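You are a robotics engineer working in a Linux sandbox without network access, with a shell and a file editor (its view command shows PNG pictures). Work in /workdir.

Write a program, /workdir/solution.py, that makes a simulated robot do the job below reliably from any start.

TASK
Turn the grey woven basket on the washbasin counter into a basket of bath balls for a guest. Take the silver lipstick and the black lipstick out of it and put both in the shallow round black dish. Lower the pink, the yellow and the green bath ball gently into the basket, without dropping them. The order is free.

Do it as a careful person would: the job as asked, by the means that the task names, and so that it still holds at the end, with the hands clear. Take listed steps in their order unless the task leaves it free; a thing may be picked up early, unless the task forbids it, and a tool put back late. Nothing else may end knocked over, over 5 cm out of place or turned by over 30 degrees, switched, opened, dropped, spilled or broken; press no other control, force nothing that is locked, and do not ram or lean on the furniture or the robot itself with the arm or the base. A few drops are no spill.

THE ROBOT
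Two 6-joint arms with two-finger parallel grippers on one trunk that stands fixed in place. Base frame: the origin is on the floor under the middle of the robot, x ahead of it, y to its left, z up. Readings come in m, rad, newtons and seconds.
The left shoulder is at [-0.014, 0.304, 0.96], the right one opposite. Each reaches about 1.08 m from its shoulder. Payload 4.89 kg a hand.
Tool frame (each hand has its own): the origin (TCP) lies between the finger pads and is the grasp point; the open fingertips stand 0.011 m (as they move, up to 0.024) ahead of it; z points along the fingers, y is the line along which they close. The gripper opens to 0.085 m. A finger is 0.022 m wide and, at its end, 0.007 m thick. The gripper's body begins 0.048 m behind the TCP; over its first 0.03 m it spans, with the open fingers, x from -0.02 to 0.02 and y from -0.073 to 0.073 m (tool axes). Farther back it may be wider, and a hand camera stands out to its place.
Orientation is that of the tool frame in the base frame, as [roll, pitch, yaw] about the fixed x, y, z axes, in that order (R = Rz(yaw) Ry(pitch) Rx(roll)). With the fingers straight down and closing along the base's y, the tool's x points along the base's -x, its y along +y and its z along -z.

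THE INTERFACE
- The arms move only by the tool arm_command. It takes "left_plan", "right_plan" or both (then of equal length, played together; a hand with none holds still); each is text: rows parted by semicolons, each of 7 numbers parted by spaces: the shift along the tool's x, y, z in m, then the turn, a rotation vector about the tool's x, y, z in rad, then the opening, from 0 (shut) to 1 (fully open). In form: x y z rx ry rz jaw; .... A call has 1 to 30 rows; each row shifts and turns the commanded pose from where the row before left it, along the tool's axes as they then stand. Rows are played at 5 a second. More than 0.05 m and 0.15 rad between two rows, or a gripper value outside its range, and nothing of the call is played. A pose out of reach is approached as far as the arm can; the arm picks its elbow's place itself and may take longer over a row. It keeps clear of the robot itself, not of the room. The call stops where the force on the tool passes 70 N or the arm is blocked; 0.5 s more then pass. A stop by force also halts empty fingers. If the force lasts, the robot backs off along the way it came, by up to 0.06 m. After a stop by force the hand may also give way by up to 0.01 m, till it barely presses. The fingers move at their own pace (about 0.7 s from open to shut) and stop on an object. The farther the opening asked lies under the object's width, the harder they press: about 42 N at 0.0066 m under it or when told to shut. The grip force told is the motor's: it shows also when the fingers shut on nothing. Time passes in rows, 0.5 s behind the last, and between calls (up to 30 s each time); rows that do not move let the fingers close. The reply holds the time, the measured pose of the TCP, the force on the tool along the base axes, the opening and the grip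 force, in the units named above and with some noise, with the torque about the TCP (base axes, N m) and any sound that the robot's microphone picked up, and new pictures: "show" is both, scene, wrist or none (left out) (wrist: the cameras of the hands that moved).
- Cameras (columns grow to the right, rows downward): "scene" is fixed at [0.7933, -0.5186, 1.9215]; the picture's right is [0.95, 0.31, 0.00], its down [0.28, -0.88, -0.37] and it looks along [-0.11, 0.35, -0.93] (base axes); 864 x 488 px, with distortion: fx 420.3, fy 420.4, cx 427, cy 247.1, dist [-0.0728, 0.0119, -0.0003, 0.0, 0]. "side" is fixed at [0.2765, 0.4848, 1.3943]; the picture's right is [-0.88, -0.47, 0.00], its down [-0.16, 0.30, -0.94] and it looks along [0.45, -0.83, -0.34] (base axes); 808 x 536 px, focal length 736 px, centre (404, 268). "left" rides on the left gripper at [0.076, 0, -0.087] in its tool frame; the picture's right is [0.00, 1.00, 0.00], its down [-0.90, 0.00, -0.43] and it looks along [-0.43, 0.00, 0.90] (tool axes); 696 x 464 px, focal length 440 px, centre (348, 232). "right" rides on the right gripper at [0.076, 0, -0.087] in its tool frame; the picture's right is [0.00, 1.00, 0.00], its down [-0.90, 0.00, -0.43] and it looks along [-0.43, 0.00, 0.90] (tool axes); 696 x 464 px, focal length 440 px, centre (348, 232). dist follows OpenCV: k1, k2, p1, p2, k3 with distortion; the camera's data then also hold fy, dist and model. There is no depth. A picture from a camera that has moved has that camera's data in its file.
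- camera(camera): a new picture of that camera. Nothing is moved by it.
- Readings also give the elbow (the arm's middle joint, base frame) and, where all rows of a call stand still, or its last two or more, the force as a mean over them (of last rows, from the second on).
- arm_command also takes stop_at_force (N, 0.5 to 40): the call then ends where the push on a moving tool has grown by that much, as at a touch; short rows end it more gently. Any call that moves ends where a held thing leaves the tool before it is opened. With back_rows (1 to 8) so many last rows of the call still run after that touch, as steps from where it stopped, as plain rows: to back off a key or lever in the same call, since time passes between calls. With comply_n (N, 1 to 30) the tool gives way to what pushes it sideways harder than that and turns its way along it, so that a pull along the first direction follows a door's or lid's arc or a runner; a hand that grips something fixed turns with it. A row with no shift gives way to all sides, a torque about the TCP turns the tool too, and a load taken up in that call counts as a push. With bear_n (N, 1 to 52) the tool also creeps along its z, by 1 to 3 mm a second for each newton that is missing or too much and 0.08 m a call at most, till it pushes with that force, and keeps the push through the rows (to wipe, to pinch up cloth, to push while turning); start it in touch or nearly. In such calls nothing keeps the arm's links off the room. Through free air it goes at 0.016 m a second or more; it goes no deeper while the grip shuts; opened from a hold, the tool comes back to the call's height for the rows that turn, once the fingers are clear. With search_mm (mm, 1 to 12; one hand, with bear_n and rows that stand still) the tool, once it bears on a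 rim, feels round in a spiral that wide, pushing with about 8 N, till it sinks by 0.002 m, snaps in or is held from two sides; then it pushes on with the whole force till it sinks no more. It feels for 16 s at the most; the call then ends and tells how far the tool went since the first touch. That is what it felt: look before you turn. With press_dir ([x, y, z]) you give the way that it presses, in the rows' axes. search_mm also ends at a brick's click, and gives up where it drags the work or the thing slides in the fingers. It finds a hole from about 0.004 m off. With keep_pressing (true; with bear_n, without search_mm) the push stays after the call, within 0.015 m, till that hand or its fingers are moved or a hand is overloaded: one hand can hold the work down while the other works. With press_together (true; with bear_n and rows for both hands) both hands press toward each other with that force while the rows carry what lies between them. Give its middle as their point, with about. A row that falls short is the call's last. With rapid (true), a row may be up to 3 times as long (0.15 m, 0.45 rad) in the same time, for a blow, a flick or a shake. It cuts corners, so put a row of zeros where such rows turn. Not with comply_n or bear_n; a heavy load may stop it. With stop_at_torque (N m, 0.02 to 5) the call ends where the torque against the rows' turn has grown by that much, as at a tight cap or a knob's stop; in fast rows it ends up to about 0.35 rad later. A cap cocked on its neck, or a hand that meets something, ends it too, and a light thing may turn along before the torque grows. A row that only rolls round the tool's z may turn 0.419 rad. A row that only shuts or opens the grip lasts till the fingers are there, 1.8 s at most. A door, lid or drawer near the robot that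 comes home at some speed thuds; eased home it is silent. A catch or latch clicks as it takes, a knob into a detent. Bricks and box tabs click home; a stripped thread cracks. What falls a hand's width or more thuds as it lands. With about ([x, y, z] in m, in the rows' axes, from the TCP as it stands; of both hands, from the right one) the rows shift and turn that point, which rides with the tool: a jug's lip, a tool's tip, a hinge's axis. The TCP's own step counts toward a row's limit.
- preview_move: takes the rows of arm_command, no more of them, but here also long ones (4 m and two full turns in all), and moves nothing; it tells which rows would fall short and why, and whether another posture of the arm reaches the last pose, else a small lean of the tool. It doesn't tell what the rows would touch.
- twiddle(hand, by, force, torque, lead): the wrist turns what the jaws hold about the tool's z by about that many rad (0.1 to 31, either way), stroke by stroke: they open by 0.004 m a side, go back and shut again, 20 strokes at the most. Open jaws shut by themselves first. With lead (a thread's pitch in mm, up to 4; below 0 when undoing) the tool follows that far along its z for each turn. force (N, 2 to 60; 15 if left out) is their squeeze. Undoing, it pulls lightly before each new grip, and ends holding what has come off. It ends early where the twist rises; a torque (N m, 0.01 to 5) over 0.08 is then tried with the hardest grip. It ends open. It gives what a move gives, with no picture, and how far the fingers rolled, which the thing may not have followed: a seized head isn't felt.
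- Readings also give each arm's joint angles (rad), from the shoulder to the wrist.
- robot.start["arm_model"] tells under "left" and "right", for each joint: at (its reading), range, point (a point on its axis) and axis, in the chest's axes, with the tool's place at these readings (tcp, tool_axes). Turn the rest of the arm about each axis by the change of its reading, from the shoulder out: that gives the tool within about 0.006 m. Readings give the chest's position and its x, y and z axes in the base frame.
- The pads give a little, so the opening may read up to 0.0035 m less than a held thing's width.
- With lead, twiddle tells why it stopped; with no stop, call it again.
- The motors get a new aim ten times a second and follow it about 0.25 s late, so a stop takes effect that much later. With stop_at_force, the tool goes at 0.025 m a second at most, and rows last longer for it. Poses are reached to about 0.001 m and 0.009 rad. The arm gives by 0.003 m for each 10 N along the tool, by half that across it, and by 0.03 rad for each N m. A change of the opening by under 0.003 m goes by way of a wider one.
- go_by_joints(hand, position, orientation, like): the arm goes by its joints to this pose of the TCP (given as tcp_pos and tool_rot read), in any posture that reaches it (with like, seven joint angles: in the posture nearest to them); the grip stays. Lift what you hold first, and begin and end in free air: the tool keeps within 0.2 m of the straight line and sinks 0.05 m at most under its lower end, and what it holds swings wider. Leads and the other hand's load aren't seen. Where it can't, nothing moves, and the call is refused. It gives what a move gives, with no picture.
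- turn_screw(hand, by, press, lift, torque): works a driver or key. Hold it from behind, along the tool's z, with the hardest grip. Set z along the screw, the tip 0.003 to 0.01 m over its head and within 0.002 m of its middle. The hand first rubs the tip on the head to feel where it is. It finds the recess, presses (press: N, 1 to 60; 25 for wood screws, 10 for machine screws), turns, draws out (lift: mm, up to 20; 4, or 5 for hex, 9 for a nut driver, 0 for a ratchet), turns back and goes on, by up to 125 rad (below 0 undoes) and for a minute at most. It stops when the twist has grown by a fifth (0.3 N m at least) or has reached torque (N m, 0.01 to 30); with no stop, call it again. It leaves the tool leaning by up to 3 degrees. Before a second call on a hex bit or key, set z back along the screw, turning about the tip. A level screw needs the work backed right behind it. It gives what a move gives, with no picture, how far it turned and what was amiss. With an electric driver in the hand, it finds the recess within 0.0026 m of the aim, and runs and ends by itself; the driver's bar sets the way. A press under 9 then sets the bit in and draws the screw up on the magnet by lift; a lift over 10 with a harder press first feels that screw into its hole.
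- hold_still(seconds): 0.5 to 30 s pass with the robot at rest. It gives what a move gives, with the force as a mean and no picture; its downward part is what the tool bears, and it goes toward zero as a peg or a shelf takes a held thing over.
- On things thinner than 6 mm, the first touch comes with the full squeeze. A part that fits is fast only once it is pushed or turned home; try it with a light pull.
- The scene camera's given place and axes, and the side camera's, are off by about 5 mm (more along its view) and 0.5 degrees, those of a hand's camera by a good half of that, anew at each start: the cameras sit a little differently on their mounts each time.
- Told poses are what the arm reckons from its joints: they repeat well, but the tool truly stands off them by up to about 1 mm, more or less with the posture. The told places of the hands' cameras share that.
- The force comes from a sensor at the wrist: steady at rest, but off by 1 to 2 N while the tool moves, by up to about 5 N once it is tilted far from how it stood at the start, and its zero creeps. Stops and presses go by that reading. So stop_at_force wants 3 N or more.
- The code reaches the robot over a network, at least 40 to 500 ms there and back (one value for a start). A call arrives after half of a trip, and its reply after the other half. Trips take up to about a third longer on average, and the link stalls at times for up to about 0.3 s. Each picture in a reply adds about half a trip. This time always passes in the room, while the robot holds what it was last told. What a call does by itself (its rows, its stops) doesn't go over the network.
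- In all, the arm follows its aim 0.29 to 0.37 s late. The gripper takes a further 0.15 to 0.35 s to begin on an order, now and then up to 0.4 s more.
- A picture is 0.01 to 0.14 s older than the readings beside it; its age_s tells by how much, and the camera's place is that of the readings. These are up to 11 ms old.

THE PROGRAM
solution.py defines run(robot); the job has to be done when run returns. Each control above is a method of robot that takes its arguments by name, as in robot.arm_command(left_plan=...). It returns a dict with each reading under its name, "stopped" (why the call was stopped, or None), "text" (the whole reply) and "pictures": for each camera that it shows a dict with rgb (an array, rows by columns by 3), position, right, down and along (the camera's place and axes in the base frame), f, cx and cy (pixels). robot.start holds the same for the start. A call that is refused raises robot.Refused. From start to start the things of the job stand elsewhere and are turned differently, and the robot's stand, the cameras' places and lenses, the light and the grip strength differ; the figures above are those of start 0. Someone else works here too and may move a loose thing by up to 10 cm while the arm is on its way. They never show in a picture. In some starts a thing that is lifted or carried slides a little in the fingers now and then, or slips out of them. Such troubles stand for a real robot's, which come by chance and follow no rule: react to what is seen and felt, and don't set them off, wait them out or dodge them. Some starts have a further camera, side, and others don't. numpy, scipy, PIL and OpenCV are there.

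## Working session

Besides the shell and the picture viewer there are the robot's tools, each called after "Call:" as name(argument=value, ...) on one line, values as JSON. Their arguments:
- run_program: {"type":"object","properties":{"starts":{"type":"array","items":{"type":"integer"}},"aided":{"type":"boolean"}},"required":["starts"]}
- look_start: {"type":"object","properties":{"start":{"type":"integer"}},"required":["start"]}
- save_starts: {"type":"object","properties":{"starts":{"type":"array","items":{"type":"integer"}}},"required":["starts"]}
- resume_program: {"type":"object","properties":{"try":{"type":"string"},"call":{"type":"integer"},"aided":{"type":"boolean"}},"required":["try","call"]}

Start 0 reads:
clock: 0.0
left_tcp_pos: [0.3844, 0.054, 1.2726]
left_tool_rot: [-3.142, 0.0, -3.14]
left_contact_force: [0.0, 0.0, 0.0]
left_wrist_torque: [0.0, 0.0, 0.0]
left_opening: 0.085
left_grasp_force: 0.0
left_joint angles: [0.569, 0.0, 0.0, 1.232, 1.234, 1.571, 0.569]
left_elbow: [0.0558, 0.414, 1.385]
right_tcp_pos: [0.4141, -0.4537, 1.238]
right_tool_rot: [3.142, 0.0, -3.141]
right_contact_force: [0.0, 0.0, 0.0]
right_wrist_torque: [0.0, 0.0, 0.0]
right_opening: 0.085
right_grasp_force: 0.1
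right_joint angles: [-0.482, -0.344, 0.0, 1.604, 1.258, 1.571, -0.482]
right_elbow: [-0.064, -0.347, 1.3598]
chest position: [0.0001, -0.0, 0.9599]
chest axes: [[1.0, 0.0002, 0.0], [-0.0002, 1.0, 0.0], [0.0, 0.0, 1.0]]
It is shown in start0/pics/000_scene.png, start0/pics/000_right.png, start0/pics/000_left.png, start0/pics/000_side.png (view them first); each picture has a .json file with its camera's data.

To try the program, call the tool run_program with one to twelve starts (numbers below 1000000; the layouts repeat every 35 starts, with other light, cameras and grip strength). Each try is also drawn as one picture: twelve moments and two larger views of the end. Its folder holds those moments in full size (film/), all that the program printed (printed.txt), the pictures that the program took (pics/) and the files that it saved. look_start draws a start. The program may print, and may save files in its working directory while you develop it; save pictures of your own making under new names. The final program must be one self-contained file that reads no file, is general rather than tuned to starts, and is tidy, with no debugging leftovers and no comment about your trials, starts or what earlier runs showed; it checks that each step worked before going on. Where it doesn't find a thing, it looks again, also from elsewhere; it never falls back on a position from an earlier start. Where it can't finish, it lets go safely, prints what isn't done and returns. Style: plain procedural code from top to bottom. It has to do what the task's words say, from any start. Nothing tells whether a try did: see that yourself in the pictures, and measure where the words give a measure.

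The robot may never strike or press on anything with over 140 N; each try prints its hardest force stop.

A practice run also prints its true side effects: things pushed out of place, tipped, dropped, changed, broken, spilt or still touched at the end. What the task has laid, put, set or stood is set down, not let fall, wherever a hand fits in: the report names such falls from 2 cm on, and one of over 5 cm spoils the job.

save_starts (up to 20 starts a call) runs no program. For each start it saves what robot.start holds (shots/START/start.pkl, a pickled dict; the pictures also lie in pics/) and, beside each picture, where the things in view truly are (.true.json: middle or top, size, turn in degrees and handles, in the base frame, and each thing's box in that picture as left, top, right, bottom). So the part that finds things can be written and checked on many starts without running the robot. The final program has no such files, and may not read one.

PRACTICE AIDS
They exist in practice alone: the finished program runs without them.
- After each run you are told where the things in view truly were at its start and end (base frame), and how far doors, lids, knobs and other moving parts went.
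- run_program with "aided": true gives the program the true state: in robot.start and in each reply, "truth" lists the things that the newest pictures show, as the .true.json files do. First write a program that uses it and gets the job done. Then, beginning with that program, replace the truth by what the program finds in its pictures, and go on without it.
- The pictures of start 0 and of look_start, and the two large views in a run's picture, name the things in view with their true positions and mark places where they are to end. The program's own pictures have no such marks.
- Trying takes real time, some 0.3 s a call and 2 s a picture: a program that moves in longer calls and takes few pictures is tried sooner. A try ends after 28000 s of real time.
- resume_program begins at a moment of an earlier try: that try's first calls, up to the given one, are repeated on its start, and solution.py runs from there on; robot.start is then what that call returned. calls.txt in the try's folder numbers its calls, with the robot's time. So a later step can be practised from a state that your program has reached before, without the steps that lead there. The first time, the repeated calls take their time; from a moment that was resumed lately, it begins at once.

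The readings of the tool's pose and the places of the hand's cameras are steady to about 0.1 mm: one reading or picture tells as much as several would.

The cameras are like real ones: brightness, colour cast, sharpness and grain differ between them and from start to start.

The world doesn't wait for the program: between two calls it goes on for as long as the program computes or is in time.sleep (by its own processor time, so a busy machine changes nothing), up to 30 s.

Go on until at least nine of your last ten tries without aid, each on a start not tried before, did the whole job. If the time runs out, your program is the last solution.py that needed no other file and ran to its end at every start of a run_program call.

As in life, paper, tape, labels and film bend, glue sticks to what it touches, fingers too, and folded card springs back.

```bash
cd /workdir; ls -laR . | head -50; for f in start0/pics/*.json; do echo $f; cat $f; echo; done; nproc; free -g; python3 -c "import cv2, scipy, numpy; print(cv2.__version__, scipy.__version__, numpy.__version__)"; pip list 2>/dev/null
```

```text
.:
total 16
drwxr-xr-x  4 agent agent 4096 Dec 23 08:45 .
drwxr-xr-x 22 root  root  4096 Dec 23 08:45 ..
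drwxr-xr-x  2 agent agent 4096 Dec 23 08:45 pics
drwxr-xr-x  3 agent agent 4096 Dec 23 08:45 start0

./pics:
total 8
drwxr-xr-x 2 agent agent 4096 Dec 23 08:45 .
drwxr-xr-x 4 agent agent 4096 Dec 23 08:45 ..

./start0:
total 12
drwxr-xr-x 3 agent agent 4096 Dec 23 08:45 .
drwxr-xr-x 4 agent agent 4096 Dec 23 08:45 ..
drwxr-xr-x 2 agent agent 4096 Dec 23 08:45 pics

./start0/pics:
total 1896
drwxr-xr-x 2 agent agent   4096 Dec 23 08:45 .
drwxr-xr-x 3 agent agent   4096 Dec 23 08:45 ..
-rw-r--r-- 1 agent agent    197 Jan  1  1970 000_left.json
-rw-r--r-- 1 agent agent 378413 Jan  1  1970 000_left.png
-rw-r--r-- 1 agent agent    196 Jan  1  1970 000_right.json
-rw-r--r-- 1 agent agent 392545 Jan  1  1970 000_right.png
-rw-r--r-- 1 agent agent    274 Jan  1  1970 000_scene.json
-rw-r--r-- 1 agent agent 512508 Jan  1  1970 000_scene.png
-rw-r--r-- 1 agent agent    199 Jan  1  1970 000_side.json
-rw-r--r-- 1 agent agent 624242 Jan  1  1970 000_side.png
start0/pics/000_left.json
{"position": [0.3082, 0.0545, 1.3591], "right": [-0.0005, 1.0, -0.0016], "down": [0.9026, 0.0012, 0.4305], "along": [0.4305, -0.0012, -0.9026], "f": 440.3, "cx": 348.0, "cy": 232.0, "age_s": 0.054}
start0/pics/000_right.json
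{"position": [0.3374, -0.454, 1.3252], "right": [0.0002, 1.0, -0.0008], "down": [0.9032, 0.0001, 0.4291], "along": [0.4291, -0.0008, -0.9032], "f": 440.3, "cx": 348.0, "cy": 232.0, "age_s": 0.032}
start0/pics/000_scene.json
{"position": [0.7933, -0.5186, 1.9215], "right": [0.9517, 0.3069, 0.0], "down": [0.2849, -0.8834, -0.3721], "along": [-0.1142, 0.3541, -0.9282], "f": 420.3, "cx": 427.0, "cy": 247.1, "fy": 420.4, "dist": [-0.0728, 0.0119, -0.0003, 0.0, 0], "model": "radial", "age_s": 0.098}
start0/pics/000_side.json
{"position": [0.2765, 0.4848, 1.3943], "right": [-0.8809, -0.4733, 0.0], "down": [-0.1596, 0.2969, -0.9415], "along": [0.4456, -0.8293, -0.3371], "f": 736.3, "cx": 404.0, "cy": 268.0, "age_s": 0.054}
2
               total        used        free      shared  buff/cache   available
Mem:               3           0           3           0           0           3
Swap:              0           0           0
4.12.0 1.16.1 2.3.5
```

View /workdir/start0/pics/000_scene.png

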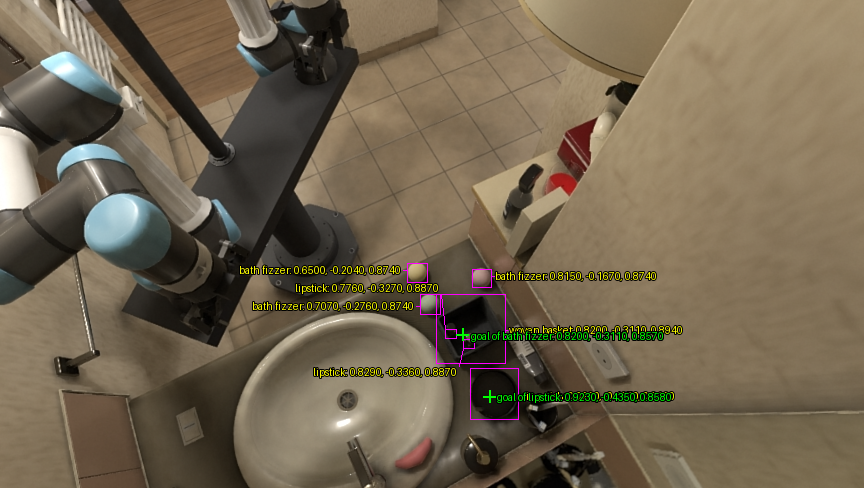

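View /workdir/start0/pics/000_right.png

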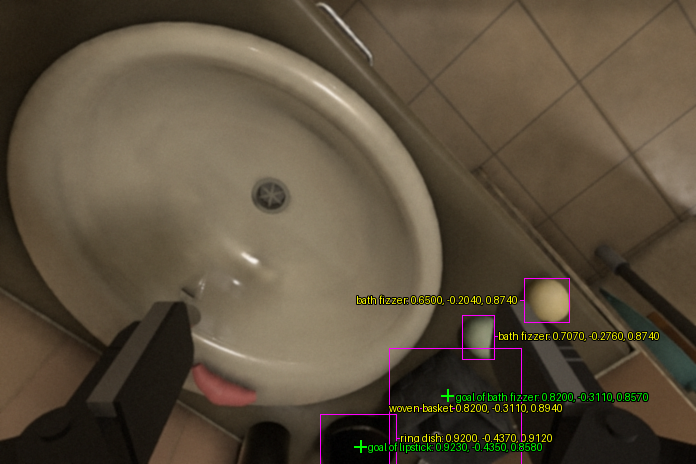

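View /workdir/start0/pics/000_left.png

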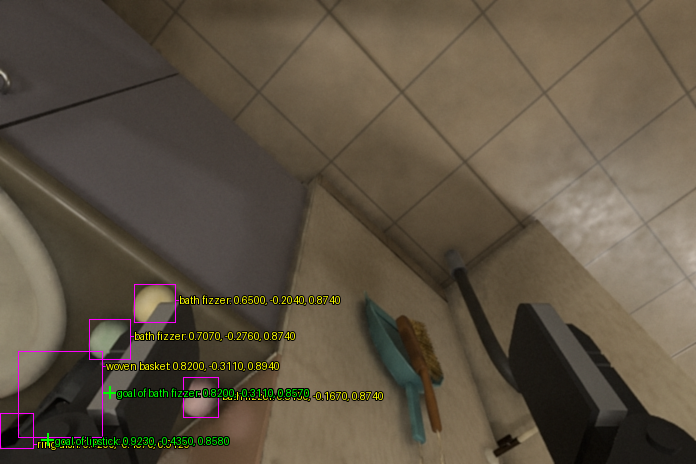

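View /workdir/start0/pics/000_side.png

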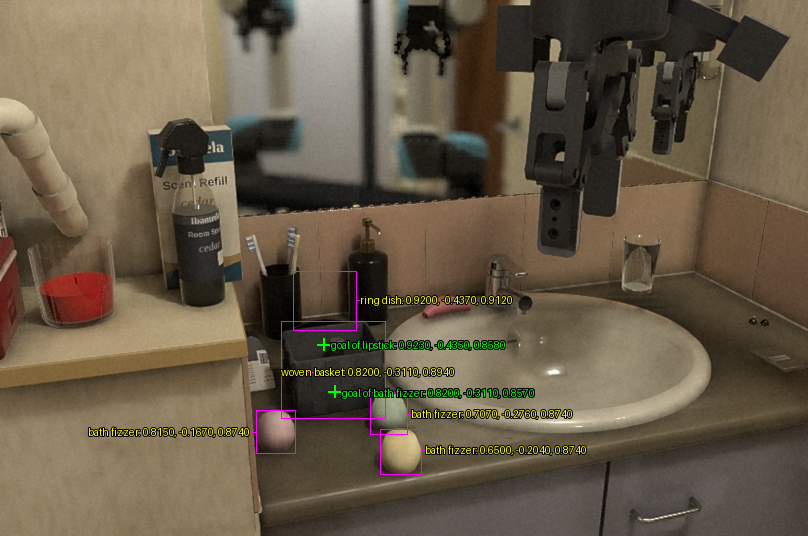

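Call:
save_starts(starts=[0,1,2,3,4,5,6,7,8,9,10,11,12,13,14,15,16,17,18,19])

```text
shots/0: start.pkl, pics/000_scene.true.json, pics/000_right.true.json, pics/000_left.true.json, pics/000_side.true.json
shots/1: start.pkl, pics/000_scene.true.json, pics/000_right.true.json, pics/000_left.true.json, pics/000_side.true.json
shots/2: start.pkl, pics/000_scene.true.json, pics/000_right.true.json, pics/000_left.true.json, pics/000_side.true.json
shots/3: start.pkl, pics/000_scene.true.json, pics/000_right.true.json, pics/000_left.true.json, pics/000_side.true.json
shots/4: start.pkl, pics/000_scene.true.json, pics/000_right.true.json, pics/000_left.true.json, pics/000_side.true.json
shots/5: start.pkl, pics/000_scene.true.json, pics/000_right.true.json, pics/000_left.true.json, pics/000_side.true.json
shots/6: start.pkl, pics/000_scene.true.json, pics/000_right.true.json, pics/000_left.true.json, pics/000_side.true.json
shots/7: start.pkl, pics/000_scene.true.json, pics/000_right.true.json, pics/000_left.true.json, pics/000_side.true.json
shots/8: start.pkl, pics/000_scene.true.json, pics/000_right.true.json, pics/000_left.true.json, pics/000_side.true.json
shots/9: start.pkl, pics/000_scene.true.json, pics/000_right.true.json, pics/000_left.true.json, pics/000_side.true.json
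shots/10: start.pkl, pics/000_scene.true.json, pics/000_right.true.json, pics/000_left.true.json, pics/000_side.true.json
shots/11: start.pkl, pics/000_scene.true.json, pics/000_right.true.json, pics/000_left.true.json, pics/000_side.true.json
shots/12: start.pkl, pics/000_scene.true.json, pics/000_right.true.json, pics/000_left.true.json, pics/000_side.true.json
shots/13: start.pkl, pics/000_scene.true.json, pics/000_right.true.json, pics/000_left.true.json, pics/000_side.true.json
shots/14: start.pkl, pics/000_scene.true.json, pics/000_right.true.json, pics/000_left.true.json, pics/000_side.true.json
shots/15: start.pkl, pics/000_scene.true.json, pics/000_right.true.json, pics/000_left.true.json, pics/000_side.true.json
shots/16: start.pkl, pics/000_scene.true.json, pics/000_right.true.json, pics/000_left.true.json, pics/000_side.true.json
shots/17: start.pkl, pics/000_scene.true.json, pics/000_right.true.json, pics/000_left.true.json, pics/000_side.true.json
shots/18: start.pkl, pics/000_scene.true.json, pics/000_right.true.json, pics/000_left.true.json, pics/000_side.true.json
shots/19: start.pkl, pics/000_scene.true.json, pics/000_right.true.json, pics/000_left.true.json, pics/000_side.true.json
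```

```bash
cd /workdir; ls shots/0 shots/0/pics; cat shots/0/pics/000_scene.true.json; echo; python3 -c "
import pickle
s=pickle.load(open('shots/0/start.pkl','rb'))
for k,v in s.items():
    if k=='pictures':
        for c,p in v.items(): print(c,{a:(b if a!='rgb' else b.shape) for a,b in p.items()})
    else: print(k,':',v)
"
```

```text
shots/0:
pics
start.pkl

shots/0/pics:
000_left.json
000_left.png
000_left.true.json
000_right.json
000_right.png
000_right.true.json
000_scene.json
000_scene.png
000_scene.true.json
000_side.json
000_side.png
000_side.true.json
{"time_s": 0.0, "things": [{"name": "lipstick", "centre": [0.829, -0.336, 0.887], "size": [0.02, 0.02, 0.067], "yaw": -125.0, "tilt": 0, "foot_top_z": [0.854, 0.921], "box": [463, 339, 474, 348]}, {"name": "ring dish", "centre": [0.92, -0.437, 0.912], "size": [0.115, 0.112, 0.125], "yaw": -135.0, "tilt": 0, "foot_top_z": [0.85, 0.975], "box": [470, 368, 518, 419]}, {"name": "lipstick", "centre": [0.776, -0.327, 0.887], "size": [0.02, 0.02, 0.067], "yaw": -125.0, "tilt": 0, "foot_top_z": [0.854, 0.921], "box": [445, 329, 456, 338]}, {"name": "bath fizzer", "centre": [0.815, -0.167, 0.874], "size": [0.05, 0.05, 0.047], "yaw": -134.0, "tilt": 0, "foot_top_z": [0.85, 0.897], "box": [472, 269, 491, 287]}, {"name": "woven basket", "centre": [0.82, -0.311, 0.894], "size": [0.128, 0.108, 0.088], "yaw": -135.0, "tilt": 0, "foot_top_z": [0.85, 0.938], "box": [436, 294, 505, 363]}, {"name": "bath fizzer", "centre": [0.65, -0.204, 0.874], "size": [0.05, 0.05, 0.047], "yaw": -65.0, "tilt": 0, "foot_top_z": [0.85, 0.897], "box": [407, 263, 427, 282]}, {"name": "bath fizzer", "centre": [0.707, -0.276, 0.874], "size": [0.05, 0.05, 0.047], "yaw": -38.0, "tilt": 0, "foot_top_z": [0.85, 0.897], "box": [420, 294, 440, 314]}]}
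stopped : None
text : clock: 0.0
left_tcp_pos: [0.3844, 0.054, 1.2726]
left_tool_rot: [-3.142, 0.0, -3.14]
left_contact_force: [0.0, 0.0, 0.0]
left_wrist_torque: [0.0, 0.0, 0.0]
left_opening: 0.085
left_grasp_force: 0.0
left_joint angles: [0.569, 0.0, 0.0, 1.232, 1.234, 1.571, 0.569]
left_elbow: [0.0558, 0.414, 1.385]
right_tcp_pos: [0.4141, -0.4537, 1.238]
right_tool_rot: [3.142, 0.0, -3.141]
right_contact_force: [0.0, 0.0, 0.0]
right_wrist_torque: [0.0, 0.0, 0.0]
right_opening: 0.085
right_grasp_force: 0.1
right_joint angles: [-0.482, -0.344, 0.0, 1.604, 1.258, 1.571, -0.482]
right_elbow: [-0.064, -0.347, 1.3598]
chest position: [0.0001, -0.0, 0.9599]
chest axes: [[1.0, 0.0002, 0.0], [-0.0002, 1.0, 0.0], [0.0, 0.0, 1.0]]
clock : 0.0
left_tcp_pos : [0.3844, 0.054, 1.2726]
left_tool_rot : [-3.142, 0.0, -3.14]
left_contact_force : [0.0, 0.0, 0.0]
left_wrist_torque : [0.0, 0.0, 0.0]
left_opening : 0.085
left_grasp_force : 0.0
left_joint angles : [0.569, 0.0, 0.0, 1.232, 1.234, 1.571, 0.569]
left_elbow : [0.0558, 0.414, 1.385]
right_tcp_pos : [0.4141, -0.4537, 1.238]
right_tool_rot : [3.142, 0.0, -3.141]
right_contact_force : [0.0, 0.0, 0.0]
right_wrist_torque : [0.0, 0.0, 0.0]
right_opening : 0.085
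right_grasp_force : 0.1
right_joint angles : [-0.482, -0.344, 0.0, 1.604, 1.258, 1.571, -0.482]
right_elbow : [-0.064, -0.347, 1.3598]
chest position : [0.0001, -0.0, 0.9599]
chest axes : [[1.0, 0.0002, 0.0], [-0.0002, 1.0, 0.0], [0.0, 0.0, 1.0]]
scene {'position': array([ 0.7933, -0.5186,  1.9215]), 'right': array([0.9517, 0.3069, 0.    ]), 'down': array([ 0.2849, -0.8834, -0.3721]), 'along': array([-0.1142,  0.3541, -0.9282]), 'f': 420.3, 'cx': 427.0, 'cy': 247.1, 'fy': 420.4, 'dist': array([-0.0728,  0.0119, -0.0003,  0.    ,  0.    ]), 'model': 'radial', 'age_s': 0.098, 'rgb': (488, 864, 3)}
right {'position': array([ 0.3374, -0.454 ,  1.3252]), 'right': array([ 2.e-04,  1.e+00, -8.e-04]), 'down': array([9.032e-01, 1.000e-04, 4.291e-01]), 'along': array([ 4.291e-01, -8.000e-04, -9.032e-01]), 'f': 440.3, 'cx': 348.0, 'cy': 232.0, 'age_s': 0.032, 'rgb': (464, 696, 3)}
left {'position': array([0.3082, 0.0545, 1.3591]), 'right': array([-5.0e-04,  1.0e+00, -1.6e-03]), 'down': array([0.9026, 0.0012, 0.4305]), 'along': array([ 0.4305, -0.0012, -0.9026]), 'f': 440.3, 'cx': 348.0, 'cy': 232.0, 'age_s': 0.054, 'rgb': (464, 696, 3)}
side {'position': array([0.2765, 0.4848, 1.3943]), 'right': array([-0.8809, -0.4733,  0.    ]), 'down': array([-0.1596,  0.2969, -0.9415]), 'along': array([ 0.4456, -0.8293, -0.3371]), 'f': 736.3, 'cx': 404.0, 'cy': 268.0, 'age_s': 0.054, 'rgb': (536, 808, 3)}
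arm_model : {'left': {'at': [0.5681, 0.00087, 0.0, 1.2329, 1.23412, 1.5708, 0.56898], 'range': [[-2.96706, 2.96706], [-1.65806, 1.95477], [0.0, 0.0], [0.03491, 2.86234], [-1.15192, 4.76475], [-2.96706, 2.96706], [-3.05433, 3.05433]], 'point': [[0.06, 0.42, 0.0], [-0.0142, 0.3037, 0.0], [-0.0142, 0.3037, 0.0], [0.0565, 0.4139, 0.425], [0.3684, 0.2149, 0.5546], [0.3, 0.1078, 0.5546], [0.3844, 0.054, 0.4547]], 'axis': [[0.0, 0.0, -1.0], [0.538, 0.8429, 0.0], [0.0, 0.0, 0.0], [0.538, 0.8429, 0.0], [-0.538, -0.8429, 0.0], [0.8429, -0.538, 0.0004], [-0.0003, 0.0002, 1.0]], 'slides': [False, False, False, False, False, False, False], 'tcp': [0.3844, 0.054, 0.3126], 'tool_axes': [[-1.0, -0.0009, -0.0003], [-0.0009, 1.0, -0.0002], [0.0003, -0.0002, -1.0]]}, 'right': {'at': [-0.48154, -0.3447, 0.0, 1.60378, 1.25838, 1.57115, -0.48136], 'range': [[-2.96706, 2.96706], [-1.65806, 1.95477], [0.0, 0.0], [0.03491, 2.86234], [-1.15192, 4.76475], [-2.96706, 2.96706], [-3.05433, 3.05433]], 'point': [[0.06, -0.42, 0.0], [0.1239, -0.2977, 0.0], [0.1239, -0.2977, 0.0], [-0.064, -0.3473, 0.4], [0.2667, -0.5201, 0.5202], [0.3255, -0.4075, 0.5202], [0.414, -0.4538, 0.4202]], 'axis': [[0.0, 0.0, 1.0], [0.4631, 0.8863, 0.0], [0.0, 0.0, 0.0], [0.4631, 0.8863, 0.0], [-0.4631, -0.8863, 0.0], [-0.8863, 0.4631, 0.0006], [-0.0007, 0.0, -1.0]], 'slides': [False, False, False, False, False, False, False], 'tcp': [0.4139, -0.4538, 0.2781], 'tool_axes': [[-1.0, 0.0001, 0.0007], [0.0001, 1.0, 0.0], [-0.0007, 0.0, -1.0]]}}
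```

```bash
cd /workdir; cat > tl.py <<'E'
import pickle, json, glob, numpy as np, cv2
def load(n):
    return pickle.load(open(f'shots/{n}/start.pkl','rb'))
def truth(n):
    T={}
    for f in glob.glob(f'shots/{n}/pics/*.true.json'):
        for t in json.load(open(f))['things']:
            T[(t['name'],tuple(t['centre']))]=t
    return [T[k] for k in sorted(T)]
E
python3 -c "
from tl import *
for n in range(20):
    s=load(n)
    print('---',n,list(s['pictures']), 'L',s['left_tcp_pos'],'R',s['right_tcp_pos'],s['right_tool_rot'],'chest',s['chest position'], s['chest axes'][0], 'scene',s['pictures']['scene']['position'],s['pictures']['scene']['f'],s['pictures']['scene']['rgb'].shape, s['pictures']['right']['rgb'].shape, s['pictures']['right']['f'])
    for t in truth(n): print('   ',t['name'],t['centre'],t['size'],t['yaw'],t['tilt'],t['foot_top_z'])
"
```

```text
--- 0 ['scene', 'right', 'left', 'side'] L [0.3844, 0.054, 1.2726] R [0.4141, -0.4537, 1.238] [3.142, 0.0, -3.141] chest [0.0001, -0.0, 0.9599] [1.0, 0.0002, 0.0] scene [ 0.7933 -0.5186  1.9215] 420.3 (488, 864, 3) (464, 696, 3) 440.3
    bath fizzer [0.65, -0.204, 0.874] [0.05, 0.05, 0.047] -65.0 0 [0.85, 0.897]
    bath fizzer [0.707, -0.276, 0.874] [0.05, 0.05, 0.047] -38.0 0 [0.85, 0.897]
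    bath fizzer [0.815, -0.167, 0.874] [0.05, 0.05, 0.047] -134.0 0 [0.85, 0.897]
    lipstick [0.776, -0.327, 0.887] [0.02, 0.02, 0.067] -125.0 0 [0.854, 0.921]
    lipstick [0.829, -0.336, 0.887] [0.02, 0.02, 0.067] -125.0 0 [0.854, 0.921]
    ring dish [0.92, -0.437, 0.912] [0.115, 0.112, 0.125] -135.0 0 [0.85, 0.975]
    woven basket [0.82, -0.311, 0.894] [0.128, 0.108, 0.088] -135.0 0 [0.85, 0.938]
--- 1 ['scene', 'right', 'left', 'side'] L [0.3868, 0.0284, 1.2407] R [0.5243, -0.4165, 1.2147] [3.142, 0.002, -3.14] chest [-0.0, 0.0, 0.96] [1.0, 0.0002, 0.0] scene [ 0.7276 -0.5144  1.9   ] 474.9 (488, 864, 3) (464, 696, 3) 440.3Traceback (most recent call last):
  File "<string>", line 6, in <module>
    for t in truth(n): print('   ',t['name'],t['centre'],t['size'],t['yaw'],t['tilt'],t['foot_top_z'])
                                                         ~^^^^^^^^
KeyError: 'size'
```

```bash
cd /workdir; mkdir -p v; python3 -c "
from tl import *
for part in range(2):
  ims=[]
  for n in range(part*10,part*10+10):
    s=load(n); im=s['pictures']['scene']['rgb'][:,:,::-1]
    im=cv2.resize(im,(640,400),interpolation=cv2.INTER_AREA).copy()
    cv2.putText(im,str(n),(5,25),0,0.9,(0,255,255),2); ims.append(im)
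  ims+= [np.zeros_like(ims[0])]*2
  cv2.imwrite(f'v/scenes{part}.png',np.vstack([np.hstack(ims[i*3:i*3+3]) for i in range(4)]))
"
```

```text
(no output)
```

```bash
cd /workdir; cat shots/1/pics/000_scene.true.json; echo; python3 -c "
from tl import *
for n in range(20):
    s=load(n)
    print('---',n,list(s['pictures']), 'L',s['left_tcp_pos'],'R',s['right_tcp_pos'],'scene',s['pictures']['scene']['position'],s['pictures']['scene']['f'],s['pictures']['scene']['rgb'].shape)
    for t in truth(n): print('   ',t['name'],t['centre'],t.get('size'),t.get('yaw'),t.get('tilt'),t.get('foot_top_z'))
"
```

```text
{"time_s": 0.0, "things": [{"name": "lipstick", "centre": [0.808, -0.322, 0.887], "size": [0.02, 0.02, 0.067], "yaw": -112.0, "tilt": 0, "foot_top_z": [0.854, 0.921], "box": [460, 326, 471, 334]}, {"name": "ring dish", "centre": [0.92, -0.437, 0.912], "size": [0.115, 0.112, 0.125], "yaw": -135.0, "tilt": 0, "foot_top_z": [0.85, 0.975], "box": [489, 359, 544, 416]}, {"name": "bath fizzer", "centre": [0.745, -0.102, 0.874], "size": [0.05, 0.05, 0.047], "yaw": -93.0, "tilt": 0, "foot_top_z": [0.85, 0.897], "box": [436, 220, 458, 242]}, {"name": "woven basket", "centre": [0.794, -0.299, 0.894], "size": [0.128, 0.108, 0.088], "yaw": -122.0, "tilt": 0, "foot_top_z": [0.85, 0.938], "box": [424, 272, 502, 355]}, {"name": "bath fizzer", "centre": [0.694, -0.165, 0.874], "size": [0.05, 0.05, 0.047], "yaw": -135.0, "tilt": 0, "foot_top_z": [0.85, 0.897], "box": [410, 243, 432, 266]}, {"name": "bath fizzer", "centre": [0.686, -0.247, 0.874], "size": [0.05, 0.05, 0.047], "yaw": -135.0, "tilt": 0, "foot_top_z": [0.85, 0.897], "box": [402, 278, 425, 301]}, {"name": "lipstick cap", "centre": [0.755, -0.324, 0.904], "size": [0.021, 0.02, 0.044], "yaw": -112.0, "tilt": 0, "foot_top_z":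 [0.882, 0.926], "box": [437, 316, 448, 330]}, {"name": "basin tap lever", "centre": [0.707, -0.698, 0.953], "handles": [[0.663, -0.655, 0.957]], "moves": "turns", "axis": [0.71, 0.71, 0.0], "pivot": [0.728, -0.72, 0.947], "now": -0.0, "shut_open": [0.0, 25.0], "box": [367, 484, 394, 507]}, {"name": "lipstick cap", "centre": [0.808, -0.322, 0.904], "size": [0.021, 0.02, 0.044], "yaw": -112.0, "tilt": 0, "foot_top_z": [0.882, 0.926], "box": [463, 318, 474, 332]}, {"name": "basin tap heat collar", "centre": [0.72, -0.711, 0.936], "handles": [[0.72, -0.711, 0.936]], "moves": "turns", "axis": [0.0, 0.0, 1.0], "pivot": [0.72, -0.711, 0.93], "now": 0.0, "shut_open": [45.0, -45.0]}]}
--- 0 ['scene', 'right', 'left', 'side'] L [0.3844, 0.054, 1.2726] R [0.4141, -0.4537, 1.238] scene [ 0.7933 -0.5186  1.9215] 420.3 (488, 864, 3)
    bath fizzer [0.65, -0.204, 0.874] [0.05, 0.05, 0.047] -65.0 0 [0.85, 0.897]
    bath fizzer [0.707, -0.276, 0.874] [0.05, 0.05, 0.047] -38.0 0 [0.85, 0.897]
    bath fizzer [0.815, -0.167, 0.874] [0.05, 0.05, 0.047] -134.0 0 [0.85, 0.897]
    lipstick [0.776, -0.327, 0.887] [0.02, 0.02, 0.067] -125.0 0 [0.854, 0.921]
    lipstick [0.829, -0.336, 0.887] [0.02, 0.02, 0.067] -125.0 0 [0.854, 0.921]
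    ring dish [0.92, -0.437, 0.912] [0.115, 0.112, 0.125] -135.0 0 [0.85, 0.975]
    woven basket [0.82, -0.311, 0.894] [0.128, 0.108, 0.088] -135.0 0 [0.85, 0.938]
--- 1 ['scene', 'right', 'left', 'side'] L [0.3868, 0.0284, 1.2407] R [0.5243, -0.4165, 1.2147] scene [ 0.7276 -0.5144  1.9   ] 474.9 (488, 864, 3)
    basin tap heat collar [0.72, -0.711, 0.936] None None None None
    basin tap lever [0.707, -0.698, 0.953] None None None None
    bath fizzer [0.686, -0.247, 0.874] [0.05, 0.05, 0.047] -135.0 0 [0.85, 0.897]
    bath fizzer [0.694, -0.165, 0.874] [0.05, 0.05, 0.047] -135.0 0 [0.85, 0.897]
    bath fizzer [0.745, -0.102, 0.874] [0.05, 0.05, 0.047] -93.0 0 [0.85, 0.897]
    lipstick [0.808, -0.322, 0.887] [0.02, 0.02, 0.067] -112.0 0 [0.854, 0.921]
    lipstick cap [0.755, -0.324, 0.904] [0.021, 0.02, 0.044] -112.0 0 [0.882, 0.926]
    lipstick cap [0.808, -0.322, 0.904] [0.021, 0.02, 0.044] -112.0 0 [0.882, 0.926]
    ring dish [0.92, -0.437, 0.912] [0.115, 0.112, 0.125] -135.0 0 [0.85, 0.975]
    woven basket [0.794, -0.299, 0.894] [0.128, 0.108, 0.088] -122.0 0 [0.85, 0.938]
--- 2 ['scene', 'right', 'left', 'side'] L [0.3874, -0.0183, 1.2379] R [0.4505, -0.4667, 1.2036] scene [ 0.7215 -0.3791  1.9203] 465.5 (488, 864, 3)
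    basin tap lever [0.707, -0.698, 0.953] None None None None
    bath fizzer [0.66, -0.252, 0.874] [0.05, 0.05, 0.047] -175.0 0 [0.85, 0.897]
    bath fizzer [0.81, -0.15, 0.874] [0.05, 0.05, 0.047] -140.0 0 [0.85, 0.897]
    bath fizzer [0.883, -0.244, 0.874] [0.05, 0.05, 0.047] 61.0 0 [0.85, 0.897]
    lipstick [0.815, -0.359, 0.887] [0.02, 0.02, 0.067] -27.0 0 [0.854, 0.921]
    lipstick [0.817, -0.306, 0.887] [0.02, 0.02, 0.067] -27.0 0 [0.854, 0.921]
    ring dish [0.92, -0.437, 0.912] [0.115, 0.112, 0.125] -135.0 0 [0.85, 0.975]
    woven basket [0.793, -0.318, 0.894] [0.128, 0.108, 0.088] -37.0 0 [0.85, 0.938]
--- 3 ['scene', 'right', 'left', 'side'] L [0.3321, 0.2002, 1.2956] R [0.5238, -0.2, 1.198] scene [ 0.6891 -0.2561  1.9443] 618.5 (488, 864, 3)
    bath fizzer [0.592, 0.08, 0.874] [0.05, 0.05, 0.047] -103.0 0 [0.85, 0.897]
    bath fizzer [0.638, -0.011, 0.874] [0.05, 0.05, 0.047] -5.0 0 [0.85, 0.897]
    bath fizzer [0.676, 0.064, 0.874] [0.05, 0.05, 0.047] -130.0 0 [0.85, 0.897]
    candle glass [0.648, 0.358, 1.117] [0.08, 0.078, 0.078] -90.0 0 [1.078, 1.156]
    first aid tin [0.612, 0.468, 1.111] [0.106, 0.122, 0.066] -90.0 0 [1.078, 1.144]
    first aid tin lid [0.612, 0.468, 1.155] None None None None
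    lipstick [0.78, 0.018, 0.887] [0.02, 0.02, 0.067] -80.0 0 [0.854, 0.921]
    lipstick [0.824, 0.048, 0.887] [0.02, 0.02, 0.067] -80.0 0 [0.854, 0.921]
    lipstick cap [0.78, 0.018, 0.904] [0.021, 0.02, 0.044] -80.0 0 [0.882, 0.926]
    ring dish [0.96, 0.041, 0.912] [0.115, 0.112, 0.125] -90.0 0 [0.85, 0.975]
    room spray bottle [0.654, 0.233, 1.179] [0.048, 0.054, 0.202] -160.0 0 [1.078, 1.28]
    scent refill box [0.715, 0.228, 1.169] [0.088, 0.03, 0.182] -84.0 0 [1.078, 1.26]
    spray trigger [0.645, 0.258, 1.238] None None None None
    woven basket [0.8, 0.06, 0.894] [0.128, 0.108, 0.088] -90.0 0 [0.85, 0.938]
--- 4 ['scene', 'right', 'left', 'side'] L [0.3882, 0.008, 1.2463] R [0.4121, -0.3801, 1.253] scene [ 0.717  -0.4211  1.9243] 477.3 (488, 864, 3)
    bath fizzer [0.67, -0.235, 0.874] [0.05, 0.05, 0.047] -51.0 0 [0.85, 0.897]
    bath fizzer [0.727, -0.185, 0.874] [0.05, 0.05, 0.047] -45.0 0 [0.85, 0.897]
    bath fizzer [0.759, -0.111, 0.874] [0.05, 0.05, 0.047] 97.0 0 [0.85, 0.897]
    lipstick [0.811, -0.245, 0.887] [0.02, 0.02, 0.067] 150.0 0 [0.854, 0.921]
    lipstick [0.816, -0.192, 0.887] [0.02, 0.02, 0.067] 150.0 0 [0.854, 0.921]
    ring dish [0.92, -0.437, 0.912] [0.115, 0.112, 0.125] -135.0 0 [0.85, 0.975]
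    woven basket [0.836, -0.235, 0.894] [0.128, 0.108, 0.088] 140.0 0 [0.85, 0.938]
--- 5 ['scene', 'right', 'left', 'side'] L [0.3878, -0.0113, 1.2148] R [0.4922, -0.4952, 1.2251] scene [ 0.847  -0.4042  1.9188] 393.8 (488, 864, 3)
    basin tap lever [0.742, -0.733, 0.953] None None None None
    bath fizzer [0.704, -0.271, 0.874] [0.05, 0.05, 0.047] 3.0 0 [0.85, 0.897]
    bath fizzer [0.75, -0.212, 0.874] [0.05, 0.05, 0.047] -135.0 0 [0.85, 0.897]
    bath fizzer [0.862, -0.201, 0.874] [0.05, 0.05, 0.047] -51.0 0 [0.85, 0.897]
    lipstick [0.854, -0.324, 0.887] [0.02, 0.02, 0.067] -5.0 0 [0.854, 0.921]
    ring dish [0.956, -0.473, 0.912] [0.115, 0.112, 0.125] -135.0 0 [0.85, 0.975]
    woven basket [0.837, -0.344, 0.894] [0.128, 0.108, 0.088] -15.0 0 [0.85, 0.938]
--- 6 ['scene', 'right', 'left', 'side'] L [0.3876, 0.0105, 1.2399] R [0.435, -0.353, 1.227] scene [ 0.6429 -0.3249  1.9375] 618.5 (488, 864, 3)
    bath fizzer [0.651, -0.248, 0.874] [0.05, 0.05, 0.047] 78.0 0 [0.85, 0.897]
    bath fizzer [0.685, -0.152, 0.874] [0.05, 0.05, 0.047] 135.0 0 [0.85, 0.897]
    bath fizzer [0.749, -0.112, 0.874] [0.05, 0.05, 0.047] 125.0 0 [0.85, 0.897]
    lipstick [0.818, -0.319, 0.887] [0.02, 0.02, 0.067] -35.0 0 [0.854, 0.921]
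    lipstick [0.827, -0.267, 0.887] [0.02, 0.02, 0.067] -35.0 0 [0.854, 0.921]
    ring dish [0.92, -0.437, 0.912] [0.115, 0.112, 0.125] -135.0 0 [0.85, 0.975]
    woven basket [0.802, -0.276, 0.894] [0.128, 0.108, 0.088] -45.0 0 [0.85, 0.938]
--- 7 ['scene', 'right', 'left', 'side'] L [0.387, -0.0268, 1.1861] R [0.4019, -0.4821, 1.2336] scene [ 0.2926 -0.6071  2.0377] 489.7 (488, 864, 3)
    bath fizzer [0.333, -0.605, 0.874] [0.05, 0.05, 0.047] -136.0 0 [0.85, 0.897]
    bath fizzer [0.43, -0.63, 0.874] [0.05, 0.05, 0.047] -180.0 0 [0.85, 0.897]
    bath fizzer [0.499, -0.597, 0.874] [0.05, 0.05, 0.047] -100.0 0 [0.85, 0.897]
    candle glass [0.708, -0.648, 1.117] [0.08, 0.078, 0.078] 180.0 0 [1.078, 1.156]
    first aid tin lid [0.818, -0.612, 1.155] None None None None
    lipstick [0.395, -0.86, 0.887] [0.02, 0.02, 0.067] -81.0 0 [0.854, 0.921]
    lipstick [0.44, -0.831, 0.887] [0.02, 0.02, 0.067] -81.0 0 [0.854, 0.921]
    ring dish [0.391, -0.96, 0.912] [0.115, 0.112, 0.125] 180.0 0 [0.85, 0.975]
    room spray bottle [0.583, -0.654, 1.179] [0.048, 0.054, 0.202] 110.0 0 [1.078, 1.28]
    scent refill box [0.578, -0.715, 1.169] [0.088, 0.03, 0.182] -174.0 0 [1.078, 1.26]
    spray trigger [0.608, -0.645, 1.238] None None None None
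    woven basket [0.416, -0.818, 0.894] [0.128, 0.108, 0.088] -91.0 0 [0.85, 0.938]
--- 8 ['scene', 'right', 'left', 'side'] L [0.3847, 0.0488, 1.2051] R [0.4858, -0.4497, 1.2523] scene [ 0.7111 -0.2234  1.9401] 480.7 (488, 864, 3)
    basin tap lever [0.707, -0.698, 0.953] None None None None
    bath fizzer [0.69, -0.264, 0.874] [0.05, 0.05, 0.047] 67.0 0 [0.85, 0.897]
    bath fizzer [0.736, -0.201, 0.874] [0.05, 0.05, 0.047] -44.0 0 [0.85, 0.897]
    bath fizzer [0.742, -0.104, 0.874] [0.05, 0.05, 0.047] 47.0 0 [0.85, 0.897]
    lipstick [0.776, -0.327, 0.887] [0.02, 0.02, 0.067] -125.0 0 [0.854, 0.921]
    lipstick [0.829, -0.336, 0.887] [0.02, 0.02, 0.067] -125.0 0 [0.854, 0.921]
    ring dish [0.92, -0.437, 0.912] [0.115, 0.112, 0.125] -135.0 0 [0.85, 0.975]
    woven basket [0.82, -0.311, 0.894] [0.128, 0.108, 0.088] -135.0 0 [0.85, 0.938]
--- 9 ['scene', 'right', 'left', 'side'] L [0.3872, 0.0149, 1.1961] R [0.3928, -0.3994, 1.2605] scene [ 0.6958 -0.2736  1.9323] 441.6 (488, 864, 3)
    bath fizzer [0.665, -0.225, 0.874] [0.05, 0.05, 0.047] -132.0 0 [0.85, 0.897]
    bath fizzer [0.714, -0.177, 0.874] [0.05, 0.05, 0.047] -135.0 0 [0.85, 0.897]
    bath fizzer [0.805, -0.155, 0.874] [0.05, 0.05, 0.047] -129.0 0 [0.85, 0.897]
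    lipstick [0.847, -0.328, 0.887] [0.02, 0.02, 0.067] -35.0 0 [0.854, 0.921]
    ring dish [0.92, -0.437, 0.912] [0.115, 0.112, 0.125] -135.0 0 [0.85, 0.975]
    woven basket [0.822, -0.336, 0.894] [0.128, 0.108, 0.088] -45.0 0 [0.85, 0.938]
--- 10 ['scene', 'right', 'left', 'side'] L [0.3829, 0.2816, 1.0677] R [0.5118, -0.3093, 1.1965] scene [ 0.7838 -0.0409  1.9854] 479.0 (488, 864, 3)
    bath fizzer [0.658, -0.105, 0.874] [0.05, 0.05, 0.047] 117.0 0 [0.85, 0.897]
    bath fizzer [0.735, 0.018, 0.874] [0.05, 0.05, 0.047] 42.0 0 [0.85, 0.897]
    bath fizzer [0.74, -0.063, 0.874] [0.05, 0.05, 0.047] 13.0 0 [0.85, 0.897]
    candle glass [0.698, 0.208, 1.117] [0.08, 0.078, 0.078] -90.0 0 [1.078, 1.156]
    eucalyptus lotion bottle [0.765, 0.302, 1.159] [0.044, 0.044, 0.162] -70.0 0 [1.078, 1.24]
    eucalyptus lotion bottle cap [0.765, 0.302, 1.237] [0.025, 0.024, 0.018] -70.0 0 [1.228, 1.246]
    first aid tin [0.662, 0.318, 1.111] [0.106, 0.122, 0.066] -90.0 0 [1.078, 1.144]
    first aid tin lid [0.662, 0.318, 1.155] None None None None
    green purge knob [0.639, 0.306, 1.352] None None None None
    lipstick [0.874, -0.102, 0.887] [0.02, 0.02, 0.067] -80.0 0 [0.854, 0.921]
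    ring dish [1.01, -0.109, 0.912] [0.115, 0.112, 0.125] -90.0 0 [0.85, 0.975]
    room spray bottle [0.704, 0.083, 1.179] [0.048, 0.054, 0.202] -160.0 0 [1.078, 1.28]
    spray trigger [0.695, 0.108, 1.238] None None None None
    toilet roll [0.65, 0.608, 1.126] [0.104, 0.104, 0.096] 110.0 0 [1.078, 1.174]
    toothpaste box [0.684, 0.414, 1.13] [0.068, 0.19, 0.105] -87.0 0 [1.078, 1.183]
    woven basket [0.85, -0.09, 0.894] [0.128, 0.108, 0.088] -90.0 0 [0.85, 0.938]
--- 11 ['scene', 'right', 'left', 'side'] L [0.3877, -0.0038, 1.2323] R [0.4614, -0.4411, 1.2459] scene [ 0.8184 -0.0709  1.8841] 560.1 (488, 864, 3)
    bath fizzer [0.665, -0.262, 0.874] [0.05, 0.05, 0.047] -125.0 0 [0.85, 0.897]
    bath fizzer [0.683, -0.158, 0.874] [0.05, 0.05, 0.047] -147.0 0 [0.85, 0.897]
    bath fizzer [0.742, -0.105, 0.874] [0.05, 0.05, 0.047] 143.0 0 [0.85, 0.897]
    lipstick [0.808, -0.287, 0.887] [0.02, 0.02, 0.067] 39.0 0 [0.854, 0.921]
    lipstick [0.855, -0.311, 0.887] [0.02, 0.02, 0.067] 39.0 0 [0.854, 0.921]
    ring dish [0.92, -0.437, 0.912] [0.115, 0.112, 0.125] -135.0 0 [0.85, 0.975]
    woven basket [0.809, -0.314, 0.894] [0.128, 0.108, 0.088] 29.0 0 [0.85, 0.938]
--- 12 ['scene', 'right', 'left', 'side'] L [0.3867, 0.0329, 1.2278] R [0.4939, -0.3803, 1.1978] scene [ 0.7283 -0.5532  1.8819] 484.0 (488, 864, 3)
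    bath fizzer [0.702, -0.272, 0.874] [0.05, 0.05, 0.047] 75.0 0 [0.85, 0.897]
    bath fizzer [0.714, -0.177, 0.874] [0.05, 0.05, 0.047] -135.0 0 [0.85, 0.897]
    bath fizzer [0.808, -0.158, 0.874] [0.05, 0.05, 0.047] 111.0 0 [0.85, 0.897]
    lipstick [0.806, -0.282, 0.887] [0.02, 0.02, 0.067] 51.0 0 [0.854, 0.921]
    lipstick [0.858, -0.295, 0.887] [0.02, 0.02, 0.067] 51.0 0 [0.854, 0.921]
    lipstick cap [0.806, -0.282, 0.904] [0.021, 0.02, 0.044] 51.0 0 [0.882, 0.926]
    ring dish [0.92, -0.437, 0.912] [0.115, 0.112, 0.125] -135.0 0 [0.85, 0.975]
    woven basket [0.813, -0.308, 0.894] [0.128, 0.108, 0.088] 41.0 0 [0.85, 0.938]
--- 13 ['scene', 'right', 'left', 'side'] L [0.3881, 0.0026, 1.2551] R [0.3939, -0.3986, 1.283] scene [ 0.8498 -0.4317  1.9148] 417.2 (488, 864, 3)
    bath fizzer [0.659, -0.297, 0.874] [0.05, 0.05, 0.047] -56.0 0 [0.85, 0.897]
    bath fizzer [0.714, -0.247, 0.874] [0.05, 0.05, 0.047] -135.0 0 [0.85, 0.897]
    bath fizzer [0.778, -0.212, 0.874] [0.05, 0.05, 0.047] -135.0 0 [0.85, 0.897]
    ring dish [0.896, -0.467, 0.912] [0.115, 0.112, 0.125] 118.0 0 [0.85, 0.975]
    woven basket [0.801, -0.343, 0.894] [0.128, 0.108, 0.088] -139.0 0 [0.85, 0.938]
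--- 14 ['scene', 'right', 'left', 'side'] L [0.4741, -0.0126, 1.1649] R [0.4306, -0.3589, 1.2574] scene [ 0.7822 -0.4478  1.8698] 441.6 (488, 864, 3)
    bath fizzer [0.679, -0.212, 0.874] [0.05, 0.05, 0.047] -135.0 0 [0.85, 0.897]
    bath fizzer [0.704, -0.148, 0.874] [0.05, 0.05, 0.047] -133.0 0 [0.85, 0.897]
    bath fizzer [0.826, -0.253, 0.874] [0.05, 0.05, 0.047] -102.0 0 [0.85, 0.897]
    candle glass [0.888, -0.028, 1.117] [0.08, 0.078, 0.078] -135.0 0 [1.078, 1.156]
    lipstick [0.797, -0.397, 0.887] [0.02, 0.02, 0.067] -27.0 0 [0.854, 0.921]
    lipstick [0.799, -0.344, 0.887] [0.02, 0.02, 0.067] -27.0 0 [0.854, 0.921]
    ring dish [0.885, -0.473, 0.912] [0.115, 0.112, 0.125] -135.0 0 [0.85, 0.975]
    room spray bottle [0.804, -0.121, 1.179] [0.048, 0.054, 0.202] 155.0 0 [1.078, 1.28]
    scent refill box [0.844, -0.167, 1.169] [0.088, 0.03, 0.182] -129.0 0 [1.078, 1.26]
    spray trigger [0.815, -0.096, 1.238] None None None None
    woven basket [0.775, -0.356, 0.894] [0.128, 0.108, 0.088] -37.0 0 [0.85, 0.938]
--- 15 ['scene', 'right', 'left', 'side'] L [0.3865, 0.0336, 1.1886] R [0.3868, -0.4765, 1.2391] scene [ 0.7113 -0.3088  1.9375] 347.1 (488, 864, 3)
    bath fizzer [0.621, -0.273, 0.874] [0.05, 0.05, 0.047] -166.0 0 [0.85, 0.897]
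    bath fizzer [0.715, -0.149, 0.874] [0.05, 0.05, 0.047] -41.0 0 [0.85, 0.897]
    bath fizzer [0.767, -0.22, 0.874] [0.05, 0.05, 0.047] -43.0 0 [0.85, 0.897]
    ring dish [0.885, -0.473, 0.912] [0.115, 0.112, 0.125] -135.0 0 [0.85, 0.975]
    room spray bottle [0.804, -0.121, 1.179] [0.048, 0.054, 0.202] 155.0 0 [1.078, 1.28]
    woven basket [0.785, -0.346, 0.894] [0.128, 0.108, 0.088] -135.0 0 [0.85, 0.938]
--- 16 ['scene', 'right', 'left', 'side'] L [0.3881, -0.0058, 1.2564] R [0.4481, -0.4327, 1.2428] scene [ 0.7745 -0.1857  1.9241] 598.7 (488, 864, 3)
    bath fizzer [0.633, -0.211, 0.874] [0.05, 0.05, 0.047] -89.0 0 [0.85, 0.897]
    bath fizzer [0.7, -0.274, 0.874] [0.05, 0.05, 0.047] 98.0 0 [0.85, 0.897]
    bath fizzer [0.765, -0.112, 0.874] [0.05, 0.05, 0.047] -142.0 0 [0.85, 0.897]
    lipstick [0.776, -0.327, 0.887] [0.02, 0.02, 0.067] -125.0 0 [0.854, 0.921]
    lipstick [0.829, -0.336, 0.887] [0.02, 0.02, 0.067] -125.0 0 [0.854, 0.921]
    ring dish [0.92, -0.437, 0.912] [0.115, 0.112, 0.125] -135.0 0 [0.85, 0.975]
    woven basket [0.82, -0.311, 0.894] [0.128, 0.108, 0.088] -135.0 0 [0.85, 0.938]
--- 17 ['scene', 'right', 'left', 'side'] L [0.3882, 0.0065, 1.2263] R [0.3735, -0.4182, 1.267] scene [ 0.662  -0.0202  1.8902] 618.5 (488, 864, 3)
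    bath fizzer [0.689, -0.228, 0.874] [0.05, 0.05, 0.047] -56.0 0 [0.85, 0.897]
    bath fizzer [0.755, -0.184, 0.874] [0.05, 0.05, 0.047] -113.0 0 [0.85, 0.897]
    bath fizzer [0.868, -0.206, 0.874] [0.05, 0.05, 0.047] -131.0 0 [0.85, 0.897]
    lipstick [0.78, -0.361, 0.887] [0.02, 0.02, 0.067] -127.0 0 [0.854, 0.921]
    lipstick [0.832, -0.374, 0.887] [0.02, 0.02, 0.067] -127.0 0 [0.854, 0.921]
    ring dish [0.92, -0.437, 0.912] [0.115, 0.112, 0.125] -135.0 0 [0.85, 0.975]
    woven basket [0.825, -0.348, 0.894] [0.128, 0.108, 0.088] -137.0 0 [0.85, 0.938]
--- 18 ['scene', 'right', 'left', 'side'] L [0.3863, 0.0383, 1.2587] R [0.3905, -0.4021, 1.2801] scene [ 0.6785 -0.2451  1.9579] 445.7 (488, 864, 3)
    bath fizzer [0.681, -0.201, 0.874] [0.05, 0.05, 0.047] -31.0 0 [0.85, 0.897]
    bath fizzer [0.726, -0.257, 0.874] [0.05, 0.05, 0.047] -139.0 0 [0.85, 0.897]
    bath fizzer [0.745, -0.109, 0.874] [0.05, 0.05, 0.047] -85.0 0 [0.85, 0.897]
    ring dish [0.92, -0.437, 0.912] [0.115, 0.112, 0.125] -135.0 0 [0.85, 0.975]
    woven basket [0.82, -0.311, 0.894] [0.128, 0.108, 0.088] -135.0 0 [0.85, 0.938]
--- 19 ['scene', 'right', 'left', 'side'] L [0.3863, 0.0382, 1.2615] R [0.5314, -0.5468, 1.2014] scene [ 0.7651 -0.1955  1.9447] 591.2 (488, 864, 3)
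    basin tap heat collar [0.72, -0.711, 0.936] None None None None
    basin tap lever [0.707, -0.698, 0.953] None None None None
    bath fizzer [0.627, -0.209, 0.874] [0.05, 0.05, 0.047] 54.0 0 [0.85, 0.897]
    bath fizzer [0.686, -0.247, 0.874] [0.05, 0.05, 0.047] -135.0 0 [0.85, 0.897]
    bath fizzer [0.738, -0.107, 0.874] [0.05, 0.05, 0.047] 117.0 0 [0.85, 0.897]
    lipstick [0.795, -0.279, 0.887] [0.02, 0.02, 0.067] 44.0 0 [0.854, 0.921]
    lipstick [0.844, -0.299, 0.887] [0.02, 0.02, 0.067] 44.0 0 [0.854, 0.921]
    ring dish [0.92, -0.437, 0.912] [0.115, 0.112, 0.125] -135.0 0 [0.85, 0.975]
    soap dispenser pump [0.907, -0.566, 1.029] None None None None
    worn soap [0.782, -0.619, 0.883] [0.1, 0.042, 0.033] -123.0 0 [0.867, 0.9]
    woven basket [0.798, -0.306, 0.894] [0.128, 0.108, 0.088] 34.0 0 [0.85, 0.938]
```

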